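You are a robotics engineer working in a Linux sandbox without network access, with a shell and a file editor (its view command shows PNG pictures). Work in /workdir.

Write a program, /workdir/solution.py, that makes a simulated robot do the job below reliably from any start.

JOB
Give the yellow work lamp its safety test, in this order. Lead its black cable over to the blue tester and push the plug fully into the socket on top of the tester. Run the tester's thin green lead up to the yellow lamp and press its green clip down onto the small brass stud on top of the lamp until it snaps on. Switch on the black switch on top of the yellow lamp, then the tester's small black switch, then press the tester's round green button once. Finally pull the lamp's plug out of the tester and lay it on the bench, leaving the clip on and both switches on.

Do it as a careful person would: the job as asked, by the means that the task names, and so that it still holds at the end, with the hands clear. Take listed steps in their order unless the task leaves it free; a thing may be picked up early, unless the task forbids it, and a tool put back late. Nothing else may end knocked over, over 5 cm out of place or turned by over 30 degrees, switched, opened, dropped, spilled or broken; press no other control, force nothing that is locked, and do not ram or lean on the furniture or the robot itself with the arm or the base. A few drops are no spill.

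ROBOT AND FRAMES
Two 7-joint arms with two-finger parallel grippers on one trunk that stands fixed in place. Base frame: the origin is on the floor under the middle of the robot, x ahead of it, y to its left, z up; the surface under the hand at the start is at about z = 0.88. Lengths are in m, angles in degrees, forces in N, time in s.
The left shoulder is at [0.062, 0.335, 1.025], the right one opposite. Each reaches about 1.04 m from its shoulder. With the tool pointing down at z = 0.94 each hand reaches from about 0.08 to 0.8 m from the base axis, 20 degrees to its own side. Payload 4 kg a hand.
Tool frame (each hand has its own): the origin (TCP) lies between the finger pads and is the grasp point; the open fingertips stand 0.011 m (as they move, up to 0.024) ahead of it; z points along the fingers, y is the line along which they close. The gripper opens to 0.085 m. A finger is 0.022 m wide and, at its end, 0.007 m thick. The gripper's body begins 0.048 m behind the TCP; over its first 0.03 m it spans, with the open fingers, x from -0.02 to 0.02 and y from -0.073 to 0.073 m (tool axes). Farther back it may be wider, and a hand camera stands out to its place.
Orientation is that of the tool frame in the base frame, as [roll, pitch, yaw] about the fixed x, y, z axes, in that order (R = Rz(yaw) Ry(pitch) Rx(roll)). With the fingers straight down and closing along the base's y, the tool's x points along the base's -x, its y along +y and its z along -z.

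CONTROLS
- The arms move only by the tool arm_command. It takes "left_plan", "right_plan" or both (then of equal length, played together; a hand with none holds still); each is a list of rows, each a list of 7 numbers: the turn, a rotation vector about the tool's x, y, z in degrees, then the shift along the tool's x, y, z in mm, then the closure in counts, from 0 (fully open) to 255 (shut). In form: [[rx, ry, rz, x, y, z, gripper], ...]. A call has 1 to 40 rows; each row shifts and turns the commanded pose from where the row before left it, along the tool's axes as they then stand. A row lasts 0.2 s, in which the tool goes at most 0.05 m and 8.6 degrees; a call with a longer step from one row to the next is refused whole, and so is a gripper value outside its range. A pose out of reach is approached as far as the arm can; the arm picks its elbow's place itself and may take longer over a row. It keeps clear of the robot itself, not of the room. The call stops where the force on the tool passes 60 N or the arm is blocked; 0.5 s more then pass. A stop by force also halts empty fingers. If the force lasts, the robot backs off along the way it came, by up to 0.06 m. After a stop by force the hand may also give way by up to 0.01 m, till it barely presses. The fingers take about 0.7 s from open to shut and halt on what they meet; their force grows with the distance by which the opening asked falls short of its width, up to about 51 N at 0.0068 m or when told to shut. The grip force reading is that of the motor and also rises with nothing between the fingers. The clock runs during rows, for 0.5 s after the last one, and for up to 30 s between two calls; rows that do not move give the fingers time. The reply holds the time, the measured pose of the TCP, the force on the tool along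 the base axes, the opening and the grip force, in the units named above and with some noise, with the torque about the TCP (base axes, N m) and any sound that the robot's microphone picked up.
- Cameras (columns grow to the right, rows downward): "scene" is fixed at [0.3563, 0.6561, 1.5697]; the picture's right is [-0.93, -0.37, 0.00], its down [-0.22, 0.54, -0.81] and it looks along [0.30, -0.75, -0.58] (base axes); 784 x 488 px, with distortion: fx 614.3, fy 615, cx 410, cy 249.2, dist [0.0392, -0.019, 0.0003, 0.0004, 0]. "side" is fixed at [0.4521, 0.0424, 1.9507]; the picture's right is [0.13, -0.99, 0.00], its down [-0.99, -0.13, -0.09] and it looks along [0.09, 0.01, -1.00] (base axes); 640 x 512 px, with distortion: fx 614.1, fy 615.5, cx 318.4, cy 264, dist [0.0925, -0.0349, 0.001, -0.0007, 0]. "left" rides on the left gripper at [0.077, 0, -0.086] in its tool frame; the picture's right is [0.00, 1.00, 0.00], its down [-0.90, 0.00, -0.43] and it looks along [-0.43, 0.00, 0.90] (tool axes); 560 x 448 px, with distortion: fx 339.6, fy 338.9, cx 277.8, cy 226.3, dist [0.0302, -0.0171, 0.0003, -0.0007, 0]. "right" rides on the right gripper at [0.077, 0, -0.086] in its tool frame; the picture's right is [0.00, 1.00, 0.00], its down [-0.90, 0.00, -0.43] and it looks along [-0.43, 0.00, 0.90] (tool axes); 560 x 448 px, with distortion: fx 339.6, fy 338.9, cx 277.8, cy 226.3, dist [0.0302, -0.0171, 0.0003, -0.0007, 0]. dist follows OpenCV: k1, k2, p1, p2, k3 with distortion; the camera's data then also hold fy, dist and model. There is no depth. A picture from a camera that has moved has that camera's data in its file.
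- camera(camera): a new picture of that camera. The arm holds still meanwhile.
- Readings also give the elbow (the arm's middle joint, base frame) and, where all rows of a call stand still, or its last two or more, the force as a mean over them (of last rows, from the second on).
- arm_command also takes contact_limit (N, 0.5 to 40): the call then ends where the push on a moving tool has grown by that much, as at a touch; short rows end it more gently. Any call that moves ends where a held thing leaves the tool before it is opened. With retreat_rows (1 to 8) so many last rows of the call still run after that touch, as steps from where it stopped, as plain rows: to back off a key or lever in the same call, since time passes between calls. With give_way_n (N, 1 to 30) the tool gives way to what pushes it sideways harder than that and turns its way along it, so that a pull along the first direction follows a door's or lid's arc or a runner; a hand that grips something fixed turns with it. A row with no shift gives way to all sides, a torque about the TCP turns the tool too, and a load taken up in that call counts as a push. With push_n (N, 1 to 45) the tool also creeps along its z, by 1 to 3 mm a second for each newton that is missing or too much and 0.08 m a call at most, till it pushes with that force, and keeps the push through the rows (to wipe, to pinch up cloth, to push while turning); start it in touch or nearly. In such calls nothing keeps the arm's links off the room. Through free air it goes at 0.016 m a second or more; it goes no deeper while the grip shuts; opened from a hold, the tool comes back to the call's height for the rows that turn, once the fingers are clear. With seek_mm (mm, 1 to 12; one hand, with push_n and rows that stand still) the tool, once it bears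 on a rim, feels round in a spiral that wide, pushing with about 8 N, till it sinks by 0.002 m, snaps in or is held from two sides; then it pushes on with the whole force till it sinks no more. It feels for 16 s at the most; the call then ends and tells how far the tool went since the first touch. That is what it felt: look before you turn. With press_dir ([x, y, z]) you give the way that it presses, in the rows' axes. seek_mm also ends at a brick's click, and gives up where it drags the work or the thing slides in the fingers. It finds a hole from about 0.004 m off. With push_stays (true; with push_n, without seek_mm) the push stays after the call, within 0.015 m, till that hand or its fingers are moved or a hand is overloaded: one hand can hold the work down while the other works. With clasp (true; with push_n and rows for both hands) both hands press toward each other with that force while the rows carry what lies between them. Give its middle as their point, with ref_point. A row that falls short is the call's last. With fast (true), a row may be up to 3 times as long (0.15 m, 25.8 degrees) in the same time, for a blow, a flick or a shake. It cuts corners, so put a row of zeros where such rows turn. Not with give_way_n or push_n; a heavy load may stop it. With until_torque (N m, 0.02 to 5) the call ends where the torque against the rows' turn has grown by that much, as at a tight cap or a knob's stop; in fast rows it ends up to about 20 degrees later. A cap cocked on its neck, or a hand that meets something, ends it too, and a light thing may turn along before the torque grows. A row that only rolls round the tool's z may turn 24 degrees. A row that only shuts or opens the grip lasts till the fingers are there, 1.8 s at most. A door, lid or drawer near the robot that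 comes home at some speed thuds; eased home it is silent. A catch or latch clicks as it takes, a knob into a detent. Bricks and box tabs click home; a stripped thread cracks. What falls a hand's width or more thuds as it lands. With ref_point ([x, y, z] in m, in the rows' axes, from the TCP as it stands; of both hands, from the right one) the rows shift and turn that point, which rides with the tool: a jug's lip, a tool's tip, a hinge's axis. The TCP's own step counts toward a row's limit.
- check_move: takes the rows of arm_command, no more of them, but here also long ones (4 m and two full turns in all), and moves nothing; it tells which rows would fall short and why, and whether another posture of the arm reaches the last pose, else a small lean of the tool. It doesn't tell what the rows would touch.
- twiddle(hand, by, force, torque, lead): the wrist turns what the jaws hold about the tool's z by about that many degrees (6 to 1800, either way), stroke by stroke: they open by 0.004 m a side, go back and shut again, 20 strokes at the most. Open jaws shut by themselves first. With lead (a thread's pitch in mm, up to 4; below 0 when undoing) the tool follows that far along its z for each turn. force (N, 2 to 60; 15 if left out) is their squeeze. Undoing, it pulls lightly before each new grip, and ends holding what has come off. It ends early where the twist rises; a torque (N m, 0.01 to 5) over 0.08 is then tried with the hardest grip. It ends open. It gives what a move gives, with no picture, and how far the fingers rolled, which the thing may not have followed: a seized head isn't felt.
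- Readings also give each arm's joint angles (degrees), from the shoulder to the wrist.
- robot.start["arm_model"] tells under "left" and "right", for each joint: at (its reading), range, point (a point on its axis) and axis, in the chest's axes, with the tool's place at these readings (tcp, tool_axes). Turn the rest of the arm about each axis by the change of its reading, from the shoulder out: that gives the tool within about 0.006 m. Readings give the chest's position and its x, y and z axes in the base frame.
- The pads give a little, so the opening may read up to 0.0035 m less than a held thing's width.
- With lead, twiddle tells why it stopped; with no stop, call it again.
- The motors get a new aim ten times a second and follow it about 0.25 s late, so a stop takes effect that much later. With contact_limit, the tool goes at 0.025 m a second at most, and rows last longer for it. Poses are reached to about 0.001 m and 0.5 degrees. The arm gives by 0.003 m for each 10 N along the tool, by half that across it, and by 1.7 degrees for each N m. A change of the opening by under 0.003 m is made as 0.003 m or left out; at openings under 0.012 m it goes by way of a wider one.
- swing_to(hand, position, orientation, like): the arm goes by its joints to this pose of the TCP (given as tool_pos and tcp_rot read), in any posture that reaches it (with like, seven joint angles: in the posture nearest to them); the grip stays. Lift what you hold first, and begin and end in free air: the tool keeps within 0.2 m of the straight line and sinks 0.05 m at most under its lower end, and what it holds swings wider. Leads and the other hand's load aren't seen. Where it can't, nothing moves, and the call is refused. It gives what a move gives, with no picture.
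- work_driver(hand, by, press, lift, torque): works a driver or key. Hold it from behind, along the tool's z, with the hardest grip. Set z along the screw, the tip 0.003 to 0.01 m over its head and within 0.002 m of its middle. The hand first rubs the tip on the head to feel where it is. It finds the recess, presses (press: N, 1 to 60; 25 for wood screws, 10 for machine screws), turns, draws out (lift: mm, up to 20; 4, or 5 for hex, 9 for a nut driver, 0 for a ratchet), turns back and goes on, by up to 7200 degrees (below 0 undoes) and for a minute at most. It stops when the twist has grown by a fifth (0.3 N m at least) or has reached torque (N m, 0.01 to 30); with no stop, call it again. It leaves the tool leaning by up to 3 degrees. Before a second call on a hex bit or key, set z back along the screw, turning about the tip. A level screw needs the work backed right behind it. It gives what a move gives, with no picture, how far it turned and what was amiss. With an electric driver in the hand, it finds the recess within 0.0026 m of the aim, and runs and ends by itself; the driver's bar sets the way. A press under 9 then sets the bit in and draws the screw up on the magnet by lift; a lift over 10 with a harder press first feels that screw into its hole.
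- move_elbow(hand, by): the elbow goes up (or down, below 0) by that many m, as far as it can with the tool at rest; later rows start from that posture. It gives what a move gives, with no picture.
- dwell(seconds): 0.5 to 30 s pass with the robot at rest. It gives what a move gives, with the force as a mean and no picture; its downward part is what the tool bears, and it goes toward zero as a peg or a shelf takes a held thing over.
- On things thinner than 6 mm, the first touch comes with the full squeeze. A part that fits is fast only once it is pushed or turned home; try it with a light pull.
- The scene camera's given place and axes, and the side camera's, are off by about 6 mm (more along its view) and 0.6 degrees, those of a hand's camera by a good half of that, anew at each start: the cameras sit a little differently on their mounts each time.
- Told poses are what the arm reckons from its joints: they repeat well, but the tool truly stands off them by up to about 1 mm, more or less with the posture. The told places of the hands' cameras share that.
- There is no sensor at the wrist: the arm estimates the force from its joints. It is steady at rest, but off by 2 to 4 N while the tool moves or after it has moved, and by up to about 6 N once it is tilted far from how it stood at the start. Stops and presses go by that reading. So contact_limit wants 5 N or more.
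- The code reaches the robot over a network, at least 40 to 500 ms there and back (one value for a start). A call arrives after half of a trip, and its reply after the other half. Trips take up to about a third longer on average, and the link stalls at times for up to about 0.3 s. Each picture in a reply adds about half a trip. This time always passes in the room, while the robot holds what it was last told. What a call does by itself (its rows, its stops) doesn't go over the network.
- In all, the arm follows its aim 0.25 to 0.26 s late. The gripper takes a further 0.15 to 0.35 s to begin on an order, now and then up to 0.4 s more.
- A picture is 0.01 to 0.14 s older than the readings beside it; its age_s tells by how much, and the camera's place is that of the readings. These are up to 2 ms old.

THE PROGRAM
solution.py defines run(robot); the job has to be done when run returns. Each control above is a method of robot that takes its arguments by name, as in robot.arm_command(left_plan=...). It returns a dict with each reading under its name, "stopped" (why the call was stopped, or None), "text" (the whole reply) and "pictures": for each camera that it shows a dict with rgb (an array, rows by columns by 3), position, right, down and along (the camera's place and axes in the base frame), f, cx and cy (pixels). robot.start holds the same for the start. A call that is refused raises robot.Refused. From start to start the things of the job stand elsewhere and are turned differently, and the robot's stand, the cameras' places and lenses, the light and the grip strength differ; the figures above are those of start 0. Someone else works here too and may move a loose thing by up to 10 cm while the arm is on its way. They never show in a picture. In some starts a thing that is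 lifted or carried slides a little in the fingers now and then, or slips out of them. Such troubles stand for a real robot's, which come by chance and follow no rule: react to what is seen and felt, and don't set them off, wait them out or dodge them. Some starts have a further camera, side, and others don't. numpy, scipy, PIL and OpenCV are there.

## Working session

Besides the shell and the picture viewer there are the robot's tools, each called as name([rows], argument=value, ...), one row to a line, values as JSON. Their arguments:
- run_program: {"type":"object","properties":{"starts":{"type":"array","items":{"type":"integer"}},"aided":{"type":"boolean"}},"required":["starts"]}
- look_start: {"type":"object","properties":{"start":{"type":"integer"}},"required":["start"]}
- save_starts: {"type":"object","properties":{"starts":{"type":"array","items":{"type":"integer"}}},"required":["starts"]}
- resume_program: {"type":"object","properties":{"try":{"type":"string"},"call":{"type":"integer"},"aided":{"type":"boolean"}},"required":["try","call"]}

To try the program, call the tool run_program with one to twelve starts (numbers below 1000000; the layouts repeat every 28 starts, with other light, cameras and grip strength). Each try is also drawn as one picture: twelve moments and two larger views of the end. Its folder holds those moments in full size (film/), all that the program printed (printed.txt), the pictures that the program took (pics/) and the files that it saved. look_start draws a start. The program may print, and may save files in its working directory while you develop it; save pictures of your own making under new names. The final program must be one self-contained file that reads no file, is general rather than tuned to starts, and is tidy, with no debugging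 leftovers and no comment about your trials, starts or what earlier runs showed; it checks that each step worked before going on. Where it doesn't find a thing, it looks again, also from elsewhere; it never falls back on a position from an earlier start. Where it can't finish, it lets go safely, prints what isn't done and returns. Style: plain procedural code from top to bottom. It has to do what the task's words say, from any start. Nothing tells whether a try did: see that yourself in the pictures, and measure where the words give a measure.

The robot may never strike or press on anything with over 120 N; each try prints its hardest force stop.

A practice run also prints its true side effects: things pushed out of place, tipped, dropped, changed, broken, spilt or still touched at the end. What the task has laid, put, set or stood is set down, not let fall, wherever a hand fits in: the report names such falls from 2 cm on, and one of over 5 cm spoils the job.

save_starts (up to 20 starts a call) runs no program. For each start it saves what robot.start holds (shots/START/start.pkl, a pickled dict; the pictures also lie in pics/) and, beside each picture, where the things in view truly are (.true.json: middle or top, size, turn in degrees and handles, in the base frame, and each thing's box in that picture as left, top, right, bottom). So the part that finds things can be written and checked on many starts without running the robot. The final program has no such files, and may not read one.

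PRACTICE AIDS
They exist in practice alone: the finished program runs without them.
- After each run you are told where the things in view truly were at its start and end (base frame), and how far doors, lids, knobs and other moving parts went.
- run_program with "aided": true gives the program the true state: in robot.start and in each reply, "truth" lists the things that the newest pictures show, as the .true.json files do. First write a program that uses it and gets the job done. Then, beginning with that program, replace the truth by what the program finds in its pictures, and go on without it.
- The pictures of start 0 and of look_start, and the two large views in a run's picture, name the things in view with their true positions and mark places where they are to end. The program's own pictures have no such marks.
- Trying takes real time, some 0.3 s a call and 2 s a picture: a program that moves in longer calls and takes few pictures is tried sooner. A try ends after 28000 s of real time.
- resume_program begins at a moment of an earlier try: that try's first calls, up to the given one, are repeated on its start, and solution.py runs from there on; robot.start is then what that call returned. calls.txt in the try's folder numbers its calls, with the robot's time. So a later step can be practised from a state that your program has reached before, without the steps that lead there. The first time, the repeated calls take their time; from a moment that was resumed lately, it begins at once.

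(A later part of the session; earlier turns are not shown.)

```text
truly, at the start (base frame, m): yellow task lamp plug middle [0.685, 0.065, 0.902], turned -36.0 degrees; test outlet on top of the appliance tester middle [0.55, -0.195, 0.958], turned 90.0 degrees; yellow task lamp middle [0.598, 0.276, 0.967], turned 106.0 degrees; yellow task lamp switch middle [0.603, 0.277, 1.06], turned to -0.0 degrees (shut 0.0, open 60.0); appliance tester power switch middle [0.515, -0.035, 0.95], turned to -0.0 degrees (shut 0.0, open 60.0); appliance tester test button middle [0.52, -0.09, 0.944], slid to -0.0 (shut 0.0, open 0.004); voltage pen switch middle [0.367, -0.333, 0.908], turned to -0.0 degrees (shut 0.0, open 60.0); voltage pen middle [0.357, -0.385, 0.891], turned 170.0 degrees; heat gun dial middle [0.455, -0.6, 1.095], turned to 0.0 degrees (shut 0.0, open 120.0); electrician bench second drawer middle [0.476, -0.312, 0.762], slid to 0.0 (shut 0.0, open 0.34); earth test lead middle [0.407, -0.034, 0.883]; heat gun lead middle [0.712, -0.528, 1.041]; green earth clip middle [0.459, 0.117, 0.897], turned -94.0 degrees; red task lamp switch middle [0.595, 0.43, 1.06], turned to -0.0 degrees (shut 0.0, open 60.0); ceiling rose middle [0.71, 0.21, 1.467], turned -88.0 degrees; white flex offcut middle [0.332, 0.025, 0.883]
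truly, at the end (base frame, m): yellow task lamp plug middle [0.726, -0.049, 0.901], turned -64.0 degrees; test outlet on top of the appliance tester middle [0.55, -0.195, 0.958], turned 90.0 degrees; yellow task lamp middle [0.599, 0.276, 0.967], turned 108.0 degrees; yellow task lamp switch middle [0.594, 0.275, 1.06], turned to 60.0 degrees (shut 0.0, open 60.0); appliance tester power switch middle [0.525, -0.035, 0.95], turned to 60.0 degrees (shut 0.0, open 60.0); appliance tester test button middle [0.52, -0.09, 0.944], slid to -0.0 (shut 0.0, open 0.004); green earth clip middle [0.587, 0.314, 1.071], turned -47.0 degrees; red task lamp switch middle [0.595, 0.43, 1.06], turned to -0.0 degrees (shut 0.0, open 60.0); heat gun dial middle [0.455, -0.6, 1.095], turned to 0.0 degrees (shut 0.0, open 120.0); ceiling rose middle [0.71, 0.31, 1.467], turned -89.0 degrees; ceiling rose middle [0.71, 0.41, 1.467], turned -89.0 degrees; red task lamp middle [0.6, 0.43, 0.967], turned -90.0 degrees; cross screwdriver middle [0.703, -0.25, 1.465], turned -92.0 degrees; voltage pen switch middle [0.367, -0.333, 0.908], turned to -0.0 degrees (shut 0.0, open 60.0); ceiling rose middle [0.71, 0.21, 1.467], turned -88.0 degrees; voltage pen middle [0.357, -0.385, 0.891], turned 170.0 degrees
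truly, parts that move: yellow task lamp switch turns from 0 (shut) to 60 (open) degrees: -0 at the start, -0 to 60 on the way, 60 at the end; appliance tester power switch turns from 0 (shut) to 60 (open) degrees: -0 at the start, -0 to 60 on the way, 60 at the end; appliance tester test button slides from 0 (shut) to 4 (open) mm: -0 at the start, -0 to 3.3 on the way, -0 at the end; voltage pen switch turns from 0 (shut) to 60 (open) degrees: -0 at the start, -0 to -0 on the way, -0 at the end; heat gun dial turns from 0 (shut) to 120 (open) degrees: 0 at the start, 0 to 0 on the way, 0 at the end; electrician bench second drawer slides from 0 (shut) to 340 (open) mm: 0 at the start, 0 to 0 on the way, 0 at the end; red task lamp switch turns from 0 (shut) to 60 (open) degrees: -0 at the start, -0 to -0 on the way, -0 at the end; electrician bench first drawer slides from 0 (shut) to 340 (open) mm: 0 at the start, 0 to 0 on the way, 0 at the end
Done: find the tester and the lamp
Done: plug the lamp into the tester
Done: keep both switches off till the clip is on
Done: snap the clip onto the stud
Done: keep both switches off till their turn
Done: switch the lamp on
Done: switch the tester on
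Done: press the test button
Done: unplug the lamp and lay the plug on the bench
Done: see that the clip and both switches are still on

start 452: the program ran to its end; ended at 373 s after 180 calls; force stops 0; side effects: none; picture: runs/059_start452/film.png
truly, at the start (base frame, m): yellow task lamp plug middle [0.752, 0.047, 0.902], turned 173.0 degrees; test outlet on top of the appliance tester middle [0.55, -0.145, 0.958], turned 90.0 degrees; yellow task lamp middle [0.614, 0.165, 0.967], turned -173.0 degrees; yellow task lamp switch middle [0.613, 0.17, 1.06], turned to -0.0 degrees (shut 0.0, open 60.0); appliance tester power switch middle [0.515, 0.015, 0.95], turned to -0.0 degrees (shut 0.0, open 60.0); appliance tester test button middle [0.52, -0.04, 0.944], slid to -0.0 (shut 0.0, open 0.004); voltage pen switch middle [0.367, -0.283, 0.908], turned to -0.0 degrees (shut 0.0, open 60.0); heat gun dial middle [0.455, -0.55, 1.095], turned to 0.0 degrees (shut 0.0, open 120.0); voltage pen middle [0.357, -0.335, 0.891], turned 170.0 degrees; heat gun lead middle [0.712, -0.478, 1.041]; electrician bench second drawer middle [0.476, -0.262, 0.762], slid to 0.0 (shut 0.0, open 0.34); green earth clip middle [0.47, 0.17, 0.897], turned -90.0 degrees; white flex offcut middle [0.332, 0.075, 0.883]; hank of earth sleeving middle [0.717, 0.125, 1.461], turned -90.0 degrees; earth test lead middle [0.409, 0.016, 0.883]; hank of earth sleeving middle [0.717, 0.005, 1.461], turned -90.0 degrees
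truly, at the end (base frame, m): yellow task lamp plug middle [0.677, 0.008, 0.898], turned 78.0 degrees; test outlet on top of the appliance tester middle [0.55, -0.145, 0.958], turned 90.0 degrees; yellow task lamp middle [0.616, 0.163, 0.967], turned -172.0 degrees; yellow task lamp switch middle [0.616, 0.158, 1.06], turned to 60.0 degrees (shut 0.0, open 60.0); appliance tester power switch middle [0.525, 0.015, 0.95], turned to 60.0 degrees (shut 0.0, open 60.0); appliance tester test button middle [0.52, -0.04, 0.944], slid to -0.0 (shut 0.0, open 0.004); heat gun dial middle [0.455, -0.55, 1.095], turned to 0.0 degrees (shut 0.0, open 120.0); red task lamp switch middle [0.595, 0.48, 1.06], turned to -0.0 degrees (shut 0.0, open 60.0); green earth clip middle [0.576, 0.157, 1.071], turned -30.0 degrees; ceiling rose middle [0.71, 0.36, 1.467], turned -89.0 degrees; ceiling rose middle [0.71, 0.46, 1.467], turned -89.0 degrees; red task lamp middle [0.6, 0.48, 0.967], turned -90.0 degrees; voltage pen switch middle [0.367, -0.283, 0.908], turned to -0.0 degrees (shut 0.0, open 60.0); voltage pen middle [0.357, -0.335, 0.891], turned 170.0 degrees; heat gun lead middle [0.712, -0.478, 1.041]; hank of earth sleeving middle [0.717, 0.125, 1.461], turned -90.0 degrees
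truly, parts that move: yellow task lamp switch turns from 0 (shut) to 60 (open) degrees: -0 at the start, -0 to 60 on the way, 60 at the end; appliance tester power switch turns from 0 (shut) to 60 (open) degrees: -0 at the start, -0 to 60 on the way, 60 at the end; appliance tester test button slides from 0 (shut) to 4 (open) mm: -0 at the start, -0 to 2.8 on the way, -0 at the end; voltage pen switch turns from 0 (shut) to 60 (open) degrees: -0 at the start, -0 to -0 on the way, -0 at the end; heat gun dial turns from 0 (shut) to 120 (open) degrees: 0 at the start, 0 to 0 on the way, 0 at the end; electrician bench second drawer slides from 0 (shut) to 340 (open) mm: 0 at the start, 0 to 0 on the way, 0 at the end; red task lamp switch turns from 0 (shut) to 60 (open) degrees: -0 at the start, -0 to -0 on the way, -0 at the end; electrician bench first drawer slides from 0 (shut) to 340 (open) mm: 0 at the start, 0 to 0 on the way, 0 at the end
Done: find the tester and the lamp
Done: plug the lamp into the tester
Done: keep both switches off till the clip is on
Done: snap the clip onto the stud
Done: keep both switches off till their turn
Done: switch the lamp on
Done: switch the tester on
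Done: press the test button
Done: unplug the lamp and lay the plug on the bench
Done: see that the clip and both switches are still on

start 453: the program ran to its end; ended at 425 s after 209 calls; force stops 0; side effects: none; picture: runs/059_start453/film.png
truly, at the start (base frame, m): yellow task lamp plug middle [0.786, -0.051, 0.902], turned -103.0 degrees; test outlet on top of the appliance tester middle [0.55, -0.245, 0.958], turned 90.0 degrees; yellow task lamp middle [0.434, 0.33, 0.967], turned -139.0 degrees; yellow task lamp switch middle [0.431, 0.334, 1.06], turned to -0.0 degrees (shut 0.0, open 60.0); appliance tester power switch middle [0.515, -0.085, 0.95], turned to -0.0 degrees (shut 0.0, open 60.0); appliance tester test button middle [0.52, -0.14, 0.944], slid to -0.0 (shut 0.0, open 0.004); voltage pen switch middle [0.367, -0.383, 0.908], turned to -0.0 degrees (shut 0.0, open 60.0); voltage pen middle [0.357, -0.435, 0.891], turned 170.0 degrees; earth test lead middle [0.409, -0.084, 0.883]; electrician bench second drawer middle [0.476, -0.362, 0.762], slid to 0.0 (shut 0.0, open 0.34); white flex offcut middle [0.332, -0.025, 0.883]; red task lamp switch middle [0.595, 0.38, 1.06], turned to -0.0 degrees (shut 0.0, open 60.0); ceiling rose middle [0.71, 0.16, 1.467], turned -88.0 degrees; green earth clip middle [0.47, 0.07, 0.897], turned -90.0 degrees; ceiling rose middle [0.71, 0.26, 1.467], turned -89.0 degrees; heat gun lead middle [0.712, -0.578, 1.041]
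truly, at the end (base frame, m): yellow task lamp plug middle [0.707, -0.116, 0.9], turned -102.0 degrees; test outlet on top of the appliance tester middle [0.55, -0.245, 0.958], turned 90.0 degrees; yellow task lamp middle [0.433, 0.33, 0.967], turned -139.0 degrees; yellow task lamp switch middle [0.436, 0.327, 1.06], turned to 60.0 degrees (shut 0.0, open 60.0); appliance tester power switch middle [0.525, -0.085, 0.95], turned to 60.0 degrees (shut 0.0, open 60.0); appliance tester test button middle [0.52, -0.14, 0.944], slid to -0.0 (shut 0.0, open 0.004); green earth clip middle [0.403, 0.304, 1.071], turned -30.0 degrees; red task lamp switch middle [0.595, 0.38, 1.06], turned to -0.0 degrees (shut 0.0, open 60.0); heat gun dial middle [0.455, -0.65, 1.095], turned to 0.0 degrees (shut 0.0, open 120.0); ceiling rose middle [0.71, 0.36, 1.467], turned -89.0 degrees; red task lamp middle [0.6, 0.38, 0.967], turned -90.0 degrees; ceiling rose middle [0.71, 0.26, 1.467], turned -89.0 degrees; voltage pen switch middle [0.367, -0.383, 0.908], turned to -0.0 degrees (shut 0.0, open 60.0); voltage pen middle [0.357, -0.435, 0.891], turned 170.0 degrees; ceiling rose middle [0.71, 0.16, 1.467], turned -88.0 degrees; heat gun lead middle [0.712, -0.578, 1.041]
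truly, parts that move: yellow task lamp switch turns from 0 (shut) to 60 (open) degrees: -0 at the start, -0 to 60 on the way, 60 at the end; appliance tester power switch turns from 0 (shut) to 60 (open) degrees: -0 at the start, -0 to 60 on the way, 60 at the end; appliance tester test button slides from 0 (shut) to 4 (open) mm: -0 at the start, -0 to 3.1 on the way, -0 at the end; voltage pen switch turns from 0 (shut) to 60 (open) degrees: -0 at the start, -0 to -0 on the way, -0 at the end; electrician bench second drawer slides from 0 (shut) to 340 (open) mm: 0 at the start, 0 to 0 on the way, 0 at the end; red task lamp switch turns from 0 (shut) to 60 (open) degrees: -0 at the start, -0 to -0 on the way, -0 at the end; heat gun dial turns from 0 (shut) to 120 (open) degrees: 0 at the start, 0 to 0 on the way, 0 at the end; electrician bench first drawer slides from 0 (shut) to 340 (open) mm: 0 at the start, 0 to 0 on the way, 0 at the end
Done: find the tester and the lamp
Done: plug the lamp into the tester
Done: keep both switches off till the clip is on
Done: snap the clip onto the stud
Done: keep both switches off till their turn
Done: switch the lamp on
Done: switch the tester on
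Done: press the test button
Done: unplug the lamp and lay the plug on the bench
Done: see that the clip and both switches are still on

start 454: the program ran to its end; ended at 288 s after 138 calls; force stops 0; side effects: none; picture: runs/059_start454/film.png
truly, at the start (base frame, m): yellow task lamp plug middle [0.901, 0.158, 0.901], turned -162.0 degrees; test outlet on top of the appliance tester middle [0.65, -0.195, 0.958], turned 90.0 degrees; yellow task lamp middle [0.494, 0.356, 0.967], turned -163.0 degrees; yellow task lamp switch middle [0.493, 0.361, 1.06], turned to -0.0 degrees (shut 0.0, open 60.0); appliance tester power switch middle [0.615, -0.035, 0.95], turned to -0.0 degrees (shut 0.0, open 60.0); appliance tester test button middle [0.62, -0.09, 0.944], slid to -0.0 (shut 0.0, open 0.004); voltage pen switch middle [0.467, -0.333, 0.908], turned to -0.0 degrees (shut 0.0, open 60.0); voltage pen middle [0.457, -0.385, 0.891], turned 170.0 degrees; heat gun dial middle [0.555, -0.6, 1.095], turned to 0.0 degrees (shut 0.0, open 120.0); earth test lead middle [0.509, -0.034, 0.883]; electrician bench second drawer middle [0.576, -0.312, 0.762], slid to 0.0 (shut 0.0, open 0.34); white flex offcut middle [0.432, 0.025, 0.883]
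truly, at the end (base frame, m): yellow task lamp plug middle [0.849, -0.084, 0.901], turned 147.0 degrees; test outlet on top of the appliance tester middle [0.65, -0.195, 0.958], turned 90.0 degrees; yellow task lamp middle [0.494, 0.356, 0.967], turned -163.0 degrees; yellow task lamp switch middle [0.495, 0.351, 1.06], turned to 60.0 degrees (shut 0.0, open 60.0); appliance tester power switch middle [0.625, -0.035, 0.95], turned to 60.0 degrees (shut 0.0, open 60.0); appliance tester test button middle [0.62, -0.09, 0.944], slid to -0.0 (shut 0.0, open 0.004); green earth clip middle [0.456, 0.344, 1.071], turned -30.0 degrees; heat gun dial middle [0.555, -0.6, 1.095], turned to 0.0 degrees (shut 0.0, open 120.0); red task lamp switch middle [0.695, 0.43, 1.06], turned to -0.0 degrees (shut 0.0, open 60.0); voltage pen switch middle [0.467, -0.333, 0.908], turned to -0.0 degrees (shut 0.0, open 60.0); voltage pen middle [0.457, -0.385, 0.891], turned 170.0 degrees; red task lamp middle [0.7, 0.43, 0.967], turned -90.0 degrees; earth test lead middle [0.491, 0.139, 0.912]; ceiling rose middle [0.81, 0.41, 1.467], turned -89.0 degrees; ceiling rose middle [0.81, 0.31, 1.467], turned -89.0 degrees
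truly, parts that move: yellow task lamp switch turns from 0 (shut) to 60 (open) degrees: -0 at the start, -0 to 60 on the way, 60 at the end; appliance tester power switch turns from 0 (shut) to 60 (open) degrees: -0 at the start, -0 to 60 on the way, 60 at the end; appliance tester test button slides from 0 (shut) to 4 (open) mm: -0 at the start, -0 to 2.9 on the way, -0 at the end; voltage pen switch turns from 0 (shut) to 60 (open) degrees: -0 at the start, -0 to -0 on the way, -0 at the end; heat gun dial turns from 0 (shut) to 120 (open) degrees: 0 at the start, 0 to 0 on the way, 0 at the end; electrician bench second drawer slides from 0 (shut) to 340 (open) mm: 0 at the start, 0 to 0 on the way, 0 at the end; red task lamp switch turns from 0 (shut) to 60 (open) degrees: -0 at the start, -0 to -0 on the way, -0 at the end; electrician bench first drawer slides from 0 (shut) to 340 (open) mm: 0 at the start, 0 to 0 on the way, 0 at the end
Done: find the tester and the lamp
Done: plug the lamp into the tester
Done: keep both switches off till the clip is on
Done: snap the clip onto the stud
Done: keep both switches off till their turn
Done: switch the lamp on
Done: switch the tester on
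Done: press the test button
Done: unplug the lamp and lay the plug on the bench
Done: see that the clip and both switches are still on

start 455: the program ran to its end; ended at 321 s after 169 calls; force stops 0; side effects: none; picture: runs/059_start455/film.png
truly, at the start (base frame, m): yellow task lamp plug middle [0.822, 0.161, 0.902], turned -116.0 degrees; test outlet on top of the appliance tester middle [0.55, -0.195, 0.958], turned 90.0 degrees; yellow task lamp middle [0.55, 0.272, 0.967], turned 169.0 degrees; yellow task lamp switch middle [0.551, 0.277, 1.06], turned to -0.0 degrees (shut 0.0, open 60.0); appliance tester power switch middle [0.515, -0.035, 0.95], turned to -0.0 degrees (shut 0.0, open 60.0); appliance tester test button middle [0.52, -0.09, 0.944], slid to -0.0 (shut 0.0, open 0.004); voltage pen switch middle [0.367, -0.333, 0.908], turned to -0.0 degrees (shut 0.0, open 60.0); voltage pen middle [0.357, -0.385, 0.891], turned 170.0 degrees; electrician bench second drawer middle [0.476, -0.312, 0.762], slid to 0.0 (shut 0.0, open 0.34); earth test lead middle [0.409, -0.034, 0.883]; heat gun lead middle [0.712, -0.528, 1.041]; red task lamp switch middle [0.595, 0.43, 1.06], turned to -0.0 degrees (shut 0.0, open 60.0); green earth clip middle [0.47, 0.12, 0.897], turned -90.0 degrees; ceiling rose middle [0.71, 0.21, 1.467], turned -88.0 degrees; white flex offcut middle [0.332, 0.025, 0.883]; ceiling rose middle [0.71, 0.31, 1.467], turned -89.0 degrees
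truly, at the end (base frame, m): yellow task lamp plug middle [0.711, 0.044, 0.898], turned 75.0 degrees; test outlet on top of the appliance tester middle [0.55, -0.195, 0.958], turned 90.0 degrees; yellow task lamp middle [0.55, 0.271, 0.967], turned 168.0 degrees; yellow task lamp switch middle [0.549, 0.266, 1.06], turned to 60.0 degrees (shut 0.0, open 60.0); appliance tester power switch middle [0.525, -0.035, 0.95], turned to 60.0 degrees (shut 0.0, open 60.0); appliance tester test button middle [0.52, -0.09, 0.944], slid to -0.0 (shut 0.0, open 0.004); green earth clip middle [0.511, 0.279, 1.071], turned -53.0 degrees; red task lamp switch middle [0.595, 0.43, 1.06], turned to -0.0 degrees (shut 0.0, open 60.0); heat gun dial middle [0.455, -0.6, 1.095], turned to 0.0 degrees (shut 0.0, open 120.0); ceiling rose middle [0.71, 0.31, 1.467], turned -89.0 degrees; ceiling rose middle [0.71, 0.41, 1.467], turned -89.0 degrees; box of cable clips middle [0.697, -0.442, 1.472], turned -92.0 degrees; red task lamp middle [0.6, 0.43, 0.967], turned -90.0 degrees; cross screwdriver middle [0.703, -0.25, 1.465], turned -92.0 degrees; voltage pen switch middle [0.367, -0.333, 0.908], turned to -0.0 degrees (shut 0.0, open 60.0); ceiling rose middle [0.71, 0.21, 1.467], turned -88.0 degrees
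truly, parts that move: yellow task lamp switch turns from 0 (shut) to 60 (open) degrees: -0 at the start, -0 to 60 on the way, 60 at the end; appliance tester power switch turns from 0 (shut) to 60 (open) degrees: -0 at the start, -0 to 60 on the way, 60 at the end; appliance tester test button slides from 0 (shut) to 4 (open) mm: -0 at the start, -0 to 3.5 on the way, -0 at the end; voltage pen switch turns from 0 (shut) to 60 (open) degrees: -0 at the start, -0 to -0 on the way, -0 at the end; electrician bench second drawer slides from 0 (shut) to 340 (open) mm: 0 at the start, 0 to 0 on the way, 0 at the end; red task lamp switch turns from 0 (shut) to 60 (open) degrees: -0 at the start, -0 to -0 on the way, -0 at the end; electrician bench first drawer slides from 0 (shut) to 340 (open) mm: 0 at the start, 0 to 0 on the way, 0 at the end; heat gun dial turns from 0 (shut) to 120 (open) degrees: 0 at the start, 0 to 0 on the way, 0 at the end
Done: find the tester and the lamp
Done: plug the lamp into the tester
Done: keep both switches off till the clip is on
Done: snap the clip onto the stud
Done: keep both switches off till their turn
Done: switch the lamp on
Done: switch the tester on
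Done: press the test button
Done: unplug the lamp and lay the plug on the bench
Done: see that the clip and both switches are still on

start 456: the program ran to its end; ended at 273 s after 154 calls; force stops 0; side effects: none; picture: runs/059_start456/film.png
truly, at the start (base frame, m): yellow task lamp plug middle [0.879, 0.124, 0.902], turned 178.0 degrees; test outlet on top of the appliance tester middle [0.65, -0.195, 0.958], turned 90.0 degrees; yellow task lamp middle [0.539, 0.28, 0.967], turned 72.0 degrees; yellow task lamp switch middle [0.544, 0.278, 1.06], turned to -0.0 degrees (shut 0.0, open 60.0); appliance tester power switch middle [0.615, -0.035, 0.95], turned to -0.0 degrees (shut 0.0, open 60.0); appliance tester test button middle [0.62, -0.09, 0.944], slid to -0.0 (shut 0.0, open 0.004); voltage pen switch middle [0.467, -0.333, 0.908], turned to -0.0 degrees (shut 0.0, open 60.0); voltage pen middle [0.457, -0.385, 0.891], turned 170.0 degrees; earth test lead middle [0.509, -0.034, 0.883]; electrician bench second drawer middle [0.576, -0.312, 0.762], slid to 0.0 (shut 0.0, open 0.34); white flex offcut middle [0.432, 0.025, 0.883]
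truly, at the end (base frame, m): yellow task lamp plug middle [0.851, -0.086, 0.902], turned 122.0 degrees; test outlet on top of the appliance tester middle [0.65, -0.195, 0.958], turned 90.0 degrees; yellow task lamp middle [0.549, 0.247, 0.967], turned 34.0 degrees; yellow task lamp switch middle [0.546, 0.251, 1.06], turned to 60.0 degrees (shut 0.0, open 60.0); appliance tester power switch middle [0.625, -0.035, 0.95], turned to 60.0 degrees (shut 0.0, open 60.0); appliance tester test button middle [0.62, -0.09, 0.944], slid to -0.0 (shut 0.0, open 0.004); green earth clip middle [0.582, 0.269, 1.071], turned -106.0 degrees; heat gun dial middle [0.555, -0.6, 1.095], turned to 0.0 degrees (shut 0.0, open 120.0); red task lamp switch middle [0.695, 0.43, 1.06], turned to -0.0 degrees (shut 0.0, open 60.0); voltage pen switch middle [0.467, -0.333, 0.908], turned to -0.0 degrees (shut 0.0, open 60.0); voltage pen middle [0.457, -0.385, 0.891], turned 170.0 degrees; red task lamp middle [0.7, 0.43, 0.967], turned -90.0 degrees; earth test lead middle [0.454, 0.131, 0.913]; ceiling rose middle [0.81, 0.31, 1.467], turned -89.0 degrees; ceiling rose middle [0.81, 0.41, 1.467], turned -89.0 degrees
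truly, parts that move: yellow task lamp switch turns from 0 (shut) to 60 (open) degrees: -0 at the start, -0 to 60 on the way, 60 at the end; appliance tester power switch turns from 0 (shut) to 60 (open) degrees: -0 at the start, -0 to 60 on the way, 60 at the end; appliance tester test button slides from 0 (shut) to 4 (open) mm: -0 at the start, -0 to 3.4 on the way, -0 at the end; voltage pen switch turns from 0 (shut) to 60 (open) degrees: -0 at the start, -0 to -0 on the way, -0 at the end; electrician bench second drawer slides from 0 (shut) to 340 (open) mm: 0 at the start, 0 to 0 on the way, 0 at the end; red task lamp switch turns from 0 (shut) to 60 (open) degrees: -0 at the start, -0 to -0 on the way, -0 at the end; heat gun dial turns from 0 (shut) to 120 (open) degrees: 0 at the start, 0 to 0 on the way, 0 at the end; electrician bench first drawer slides from 0 (shut) to 340 (open) mm: 0 at the start, 0 to 0 on the way, 0 at the end
Done: find the tester and the lamp
Done: plug the lamp into the tester
Done: keep both switches off till the clip is on
Done: snap the clip onto the stud
Done: keep both switches off till their turn
Done: switch the lamp on
Done: switch the tester on
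Done: press the test button
Done: unplug the lamp and lay the plug on the bench
Done: see that the clip and both switches are still on

start 457: the program ran to its end; ended at 295 s after 143 calls; force stops 0; side effects: none; picture: runs/059_start457/film.png
truly, at the start (base frame, m): yellow task lamp plug middle [0.708, 0.065, 0.9], turned 81.0 degrees; test outlet on top of the appliance tester middle [0.65, -0.195, 0.958], turned 90.0 degrees; yellow task lamp middle [0.503, 0.35, 0.967], turned 1.0 degrees; yellow task lamp switch middle [0.503, 0.345, 1.06], turned to -0.0 degrees (shut 0.0, open 60.0); appliance tester power switch middle [0.615, -0.035, 0.95], turned to -0.0 degrees (shut 0.0, open 60.0); appliance tester test button middle [0.62, -0.09, 0.944], slid to -0.0 (shut 0.0, open 0.004); voltage pen switch middle [0.467, -0.333, 0.908], turned to -0.0 degrees (shut 0.0, open 60.0); voltage pen middle [0.457, -0.385, 0.891], turned 170.0 degrees; heat gun dial middle [0.555, -0.6, 1.095], turned to 0.0 degrees (shut 0.0, open 120.0); earth test lead middle [0.509, -0.034, 0.883]; electrician bench second drawer middle [0.576, -0.312, 0.762], slid to 0.0 (shut 0.0, open 0.34); white flex offcut middle [0.432, 0.025, 0.883]
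truly, at the end (base frame, m): yellow task lamp plug middle [0.861, -0.082, 0.9], turned 121.0 degrees; test outlet on top of the appliance tester middle [0.65, -0.195, 0.958], turned 90.0 degrees; yellow task lamp middle [0.512, 0.317, 0.967], turned -23.0 degrees; yellow task lamp switch middle [0.514, 0.322, 1.06], turned to 60.0 degrees (shut 0.0, open 60.0); appliance tester power switch middle [0.625, -0.035, 0.95], turned to 60.0 degrees (shut 0.0, open 60.0); appliance tester test button middle [0.62, -0.09, 0.944], slid to -0.0 (shut 0.0, open 0.004); green earth clip middle [0.549, 0.302, 1.071], turned -38.0 degrees; heat gun dial middle [0.555, -0.6, 1.095], turned to 0.0 degrees (shut 0.0, open 120.0); red task lamp switch middle [0.695, 0.43, 1.06], turned to -0.0 degrees (shut 0.0, open 60.0); voltage pen switch middle [0.467, -0.333, 0.908], turned to -0.0 degrees (shut 0.0, open 60.0); voltage pen middle [0.457, -0.385, 0.891], turned 170.0 degrees; red task lamp middle [0.7, 0.43, 0.967], turned -90.0 degrees; earth test lead middle [0.444, 0.151, 0.903]; ceiling rose middle [0.81, 0.31, 1.467], turned -89.0 degrees
truly, parts that move: yellow task lamp switch turns from 0 (shut) to 60 (open) degrees: -0 at the start, -0 to 60 on the way, 60 at the end; appliance tester power switch turns from 0 (shut) to 60 (open) degrees: -0 at the start, -0 to 60 on the way, 60 at the end; appliance tester test button slides from 0 (shut) to 4 (open) mm: -0 at the start, -0 to 2.8 on the way, -0 at the end; voltage pen switch turns from 0 (shut) to 60 (open) degrees: -0 at the start, -0 to -0 on the way, -0 at the end; heat gun dial turns from 0 (shut) to 120 (open) degrees: 0 at the start, 0 to 0 on the way, 0 at the end; electrician bench second drawer slides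 from 0 (shut) to 340 (open) mm: 0 at the start, 0 to 0 on the way, 0 at the end; red task lamp switch turns from 0 (shut) to 60 (open) degrees: -0 at the start, -0 to -0 on the way, -0 at the end; electrician bench first drawer slides from 0 (shut) to 340 (open) mm: 0 at the start, 0 to 0 on the way, 0 at the end
Done: find the tester and the lamp
Done: plug the lamp into the tester
Done: keep both switches off till the clip is on
Done: snap the clip onto the stud
Done: keep both switches off till their turn
Done: switch the lamp on
Done: switch the tester on
Done: press the test button
Done: unplug the lamp and lay the plug on the bench
Done: see that the clip and both switches are still on

start 458: the program ran to its end; ended at 310 s after 165 calls; force stops 0; side effects: none; picture: runs/059_start458/film.png
truly, at the start (base frame, m): yellow task lamp plug middle [0.792, -0.186, 0.9], turned -58.0 degrees; test outlet on top of the appliance tester middle [0.6, -0.245, 0.958], turned 90.0 degrees; yellow task lamp middle [0.555, 0.208, 0.967], turned 13.0 degrees; yellow task lamp switch middle [0.556, 0.203, 1.06], turned to -0.0 degrees (shut 0.0, open 60.0); appliance tester power switch middle [0.565, -0.085, 0.95], turned to -0.0 degrees (shut 0.0, open 60.0); appliance tester test button middle [0.57, -0.14, 0.944], slid to -0.0 (shut 0.0, open 0.004); red task lamp switch middle [0.645, 0.38, 1.06], turned to -0.0 degrees (shut 0.0, open 60.0); red task lamp middle [0.65, 0.38, 0.967], turned -90.0 degrees; green earth clip middle [0.52, 0.07, 0.897], turned -90.0 degrees; earth test lead middle [0.459, -0.084, 0.883]; white flex offcut middle [0.382, -0.025, 0.883]; electrician bench first drawer middle [0.526, 0.159, 0.762], slid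 to 0.0 (shut 0.0, open 0.34); voltage pen switch middle [0.417, -0.383, 0.908], turned to -0.0 degrees (shut 0.0, open 60.0)
truly, at the end (base frame, m): yellow task lamp plug middle [0.795, -0.146, 0.9], turned -56.0 degrees; test outlet on top of the appliance tester middle [0.6, -0.245, 0.958], turned 90.0 degrees; yellow task lamp middle [0.555, 0.208, 0.967], turned 13.0 degrees; yellow task lamp switch middle [0.554, 0.213, 1.06], turned to 60.0 degrees (shut 0.0, open 60.0); appliance tester power switch middle [0.575, -0.085, 0.95], turned to 60.0 degrees (shut 0.0, open 60.0); appliance tester test button middle [0.57, -0.14, 0.944], slid to -0.0 (shut 0.0, open 0.004); green earth clip middle [0.594, 0.217, 1.071], turned -11.0 degrees; red task lamp switch middle [0.645, 0.38, 1.06], turned to -0.0 degrees (shut 0.0, open 60.0); voltage pen switch middle [0.417, -0.383, 0.908], turned to -0.0 degrees (shut 0.0, open 60.0); red task lamp middle [0.65, 0.38, 0.967], turned -90.0 degrees; voltage pen middle [0.407, -0.435, 0.891], turned 170.0 degrees; cross screwdriver middle [0.753, -0.3, 1.465], turned -92.0 degrees; box of cable clips middle [0.747, -0.492, 1.472], turned -92.0 degrees; ceiling rose middle [0.76, 0.16, 1.467], turned -88.0 degrees; box of cable clips middle [0.747, -0.585, 1.472], turned -89.0 degrees
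truly, parts that move: yellow task lamp switch turns from 0 (shut) to 60 (open) degrees: -0 at the start, -0 to 60 on the way, 60 at the end; appliance tester power switch turns from 0 (shut) to 60 (open) degrees: -0 at the start, -0 to 60 on the way, 60 at the end; appliance tester test button slides from 0 (shut) to 4 (open) mm: -0 at the start, -0 to 3.3 on the way, -0 at the end; red task lamp switch turns from 0 (shut) to 60 (open) degrees: -0 at the start, -0 to -0 on the way, -0 at the end; electrician bench first drawer slides from 0 (shut) to 340 (open) mm: 0 at the start, 0 to 0 on the way, 0 at the end; voltage pen switch turns from 0 (shut) to 60 (open) degrees: -0 at the start, -0 to -0 on the way, -0 at the end; electrician bench second drawer slides from 0 (shut) to 340 (open) mm: 0 at the start, 0 to 0 on the way, 0 at the end
Done: find the tester and the lamp
Done: plug the lamp into the tester
Done: keep both switches off till the clip is on
Done: snap the clip onto the stud
Done: keep both switches off till their turn
Done: switch the lamp on
Done: switch the tester on
Done: press the test button
Done: unplug the lamp and lay the plug on the bench
Done: see that the clip and both switches are still on

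start 459: the program ran to its end; ended at 323 s after 148 calls; force stops 0; side effects: none; picture: runs/059_start459/film.png
truly, at the start (base frame, m): yellow task lamp plug middle [0.918, -0.083, 0.902], turned -173.0 degrees; test outlet on top of the appliance tester middle [0.65, -0.245, 0.958], turned 90.0 degrees; yellow task lamp middle [0.882, 0.081, 0.967], turned 83.0 degrees; yellow task lamp switch middle [0.887, 0.08, 1.06], turned to -0.0 degrees (shut 0.0, open 60.0); appliance tester power switch middle [0.615, -0.085, 0.95], turned to -0.0 degrees (shut 0.0, open 60.0); appliance tester test button middle [0.62, -0.14, 0.944], slid to -0.0 (shut 0.0, open 0.004); voltage pen switch middle [0.467, -0.383, 0.908], turned to -0.0 degrees (shut 0.0, open 60.0); voltage pen middle [0.457, -0.435, 0.891], turned 170.0 degrees; earth test lead middle [0.509, -0.084, 0.883]; white flex offcut middle [0.432, -0.025, 0.883]; electrician bench second drawer middle [0.576, -0.362, 0.762], slid to 0.0 (shut 0.0, open 0.34)
truly, at the end (base frame, m): yellow task lamp plug middle [0.841, -0.112, 0.9], turned -116.0 degrees; test outlet on top of the appliance tester middle [0.65, -0.245, 0.958], turned 90.0 degrees; yellow task lamp middle [0.885, 0.08, 0.967], turned 90.0 degrees; yellow task lamp switch middle [0.88, 0.08, 1.06], turned to 60.0 degrees (shut 0.0, open 60.0); appliance tester power switch middle [0.625, -0.085, 0.95], turned to 60.0 degrees (shut 0.0, open 60.0); appliance tester test button middle [0.62, -0.14, 0.944], slid to -0.0 (shut 0.0, open 0.004); red task lamp switch middle [0.695, 0.38, 1.06], turned to -0.0 degrees (shut 0.0, open 60.0); voltage pen switch middle [0.467, -0.383, 0.908], turned to -0.0 degrees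 (shut 0.0, open 60.0); voltage pen middle [0.457, -0.435, 0.891], turned 170.0 degrees; red task lamp middle [0.7, 0.38, 0.967], turned -90.0 degrees; cross screwdriver middle [0.803, -0.3, 1.465], turned -92.0 degrees
truly, parts that move: yellow task lamp switch turns from 0 (shut) to 60 (open) degrees: -0 at the start, -0 to 60 on the way, 60 at the end; appliance tester power switch turns from 0 (shut) to 60 (open) degrees: -0 at the start, -0 to 60 on the way, 60 at the end; appliance tester test button slides from 0 (shut) to 4 (open) mm: -0 at the start, -0 to 2.8 on the way, -0 at the end; voltage pen switch turns from 0 (shut) to 60 (open) degrees: -0 at the start, -0 to -0 on the way, -0 at the end; electrician bench second drawer slides from 0 (shut) to 340 (open) mm: 0 at the start, 0 to 0 on the way, 0 at the end; red task lamp switch turns from 0 (shut) to 60 (open) degrees: -0 at the start, -0 to -0 on the way, -0 at the end; electrician bench first drawer slides from 0 (shut) to 340 (open) mm: 0 at the start, 0 to 0 on the way, 0 at the end
Done: find the tester and the lamp
Done: plug the lamp into the tester
Done: keep both switches off till the clip is on
Done: snap the clip onto the stud
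Done: keep both switches off till their turn
Done: switch the lamp on
Done: switch the tester on
Done: press the test button
Done: unplug the lamp and lay the plug on the bench
Done: see that the clip and both switches are still on
```

```bash
cd /workdir; cat /tmp/lastpics.py; python3 /tmp/early.py runs/059*; python3 /tmp/lastpics.py /tmp/a.png 4 $(ls runs | grep ^059)
```

```text
import sys,glob,os
from PIL import Image, ImageDraw
out=sys.argv[1]; n=int(sys.argv[2]); runs=sys.argv[3:]
W,H=400,320
sheet=Image.new('RGB',(W*n,H*len(runs)))
for r,run in enumerate(runs):
    pics=sorted(glob.glob(f'runs/{run}/pics/*.png'))[-n:]
    for c,p in enumerate(pics):
        im=Image.open(p).convert('RGB').resize((W,H))
        ImageDraw.Draw(im).text((4,4),run+' '+os.path.basename(p),fill=(0,255,255))
        sheet.paste(im,(c*W,r*H))
sheet.save(out)
059_start448 ok blank 28 ready 191 test 196
059_start449 ok blank 28 ready 210 test 221
059_start450 ok blank 106 ready 213 test 219
059_start451 ok blank 107 ready 242 test 248
059_start452 ok blank 31 ready 9999 test 263
059_start453 ok blank 243 ready 354 test 360
059_start454 ok blank 32 ready 210 test 221
059_start455 ok blank 161 ready 196 test 201
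059_start456 ok blank 29 ready 208 test 216
059_start457 ok blank 80 ready 9999 test 241
059_start458 ok blank 179 ready 195 test 200
059_start459 ok blank 108 ready 229 test 241
```

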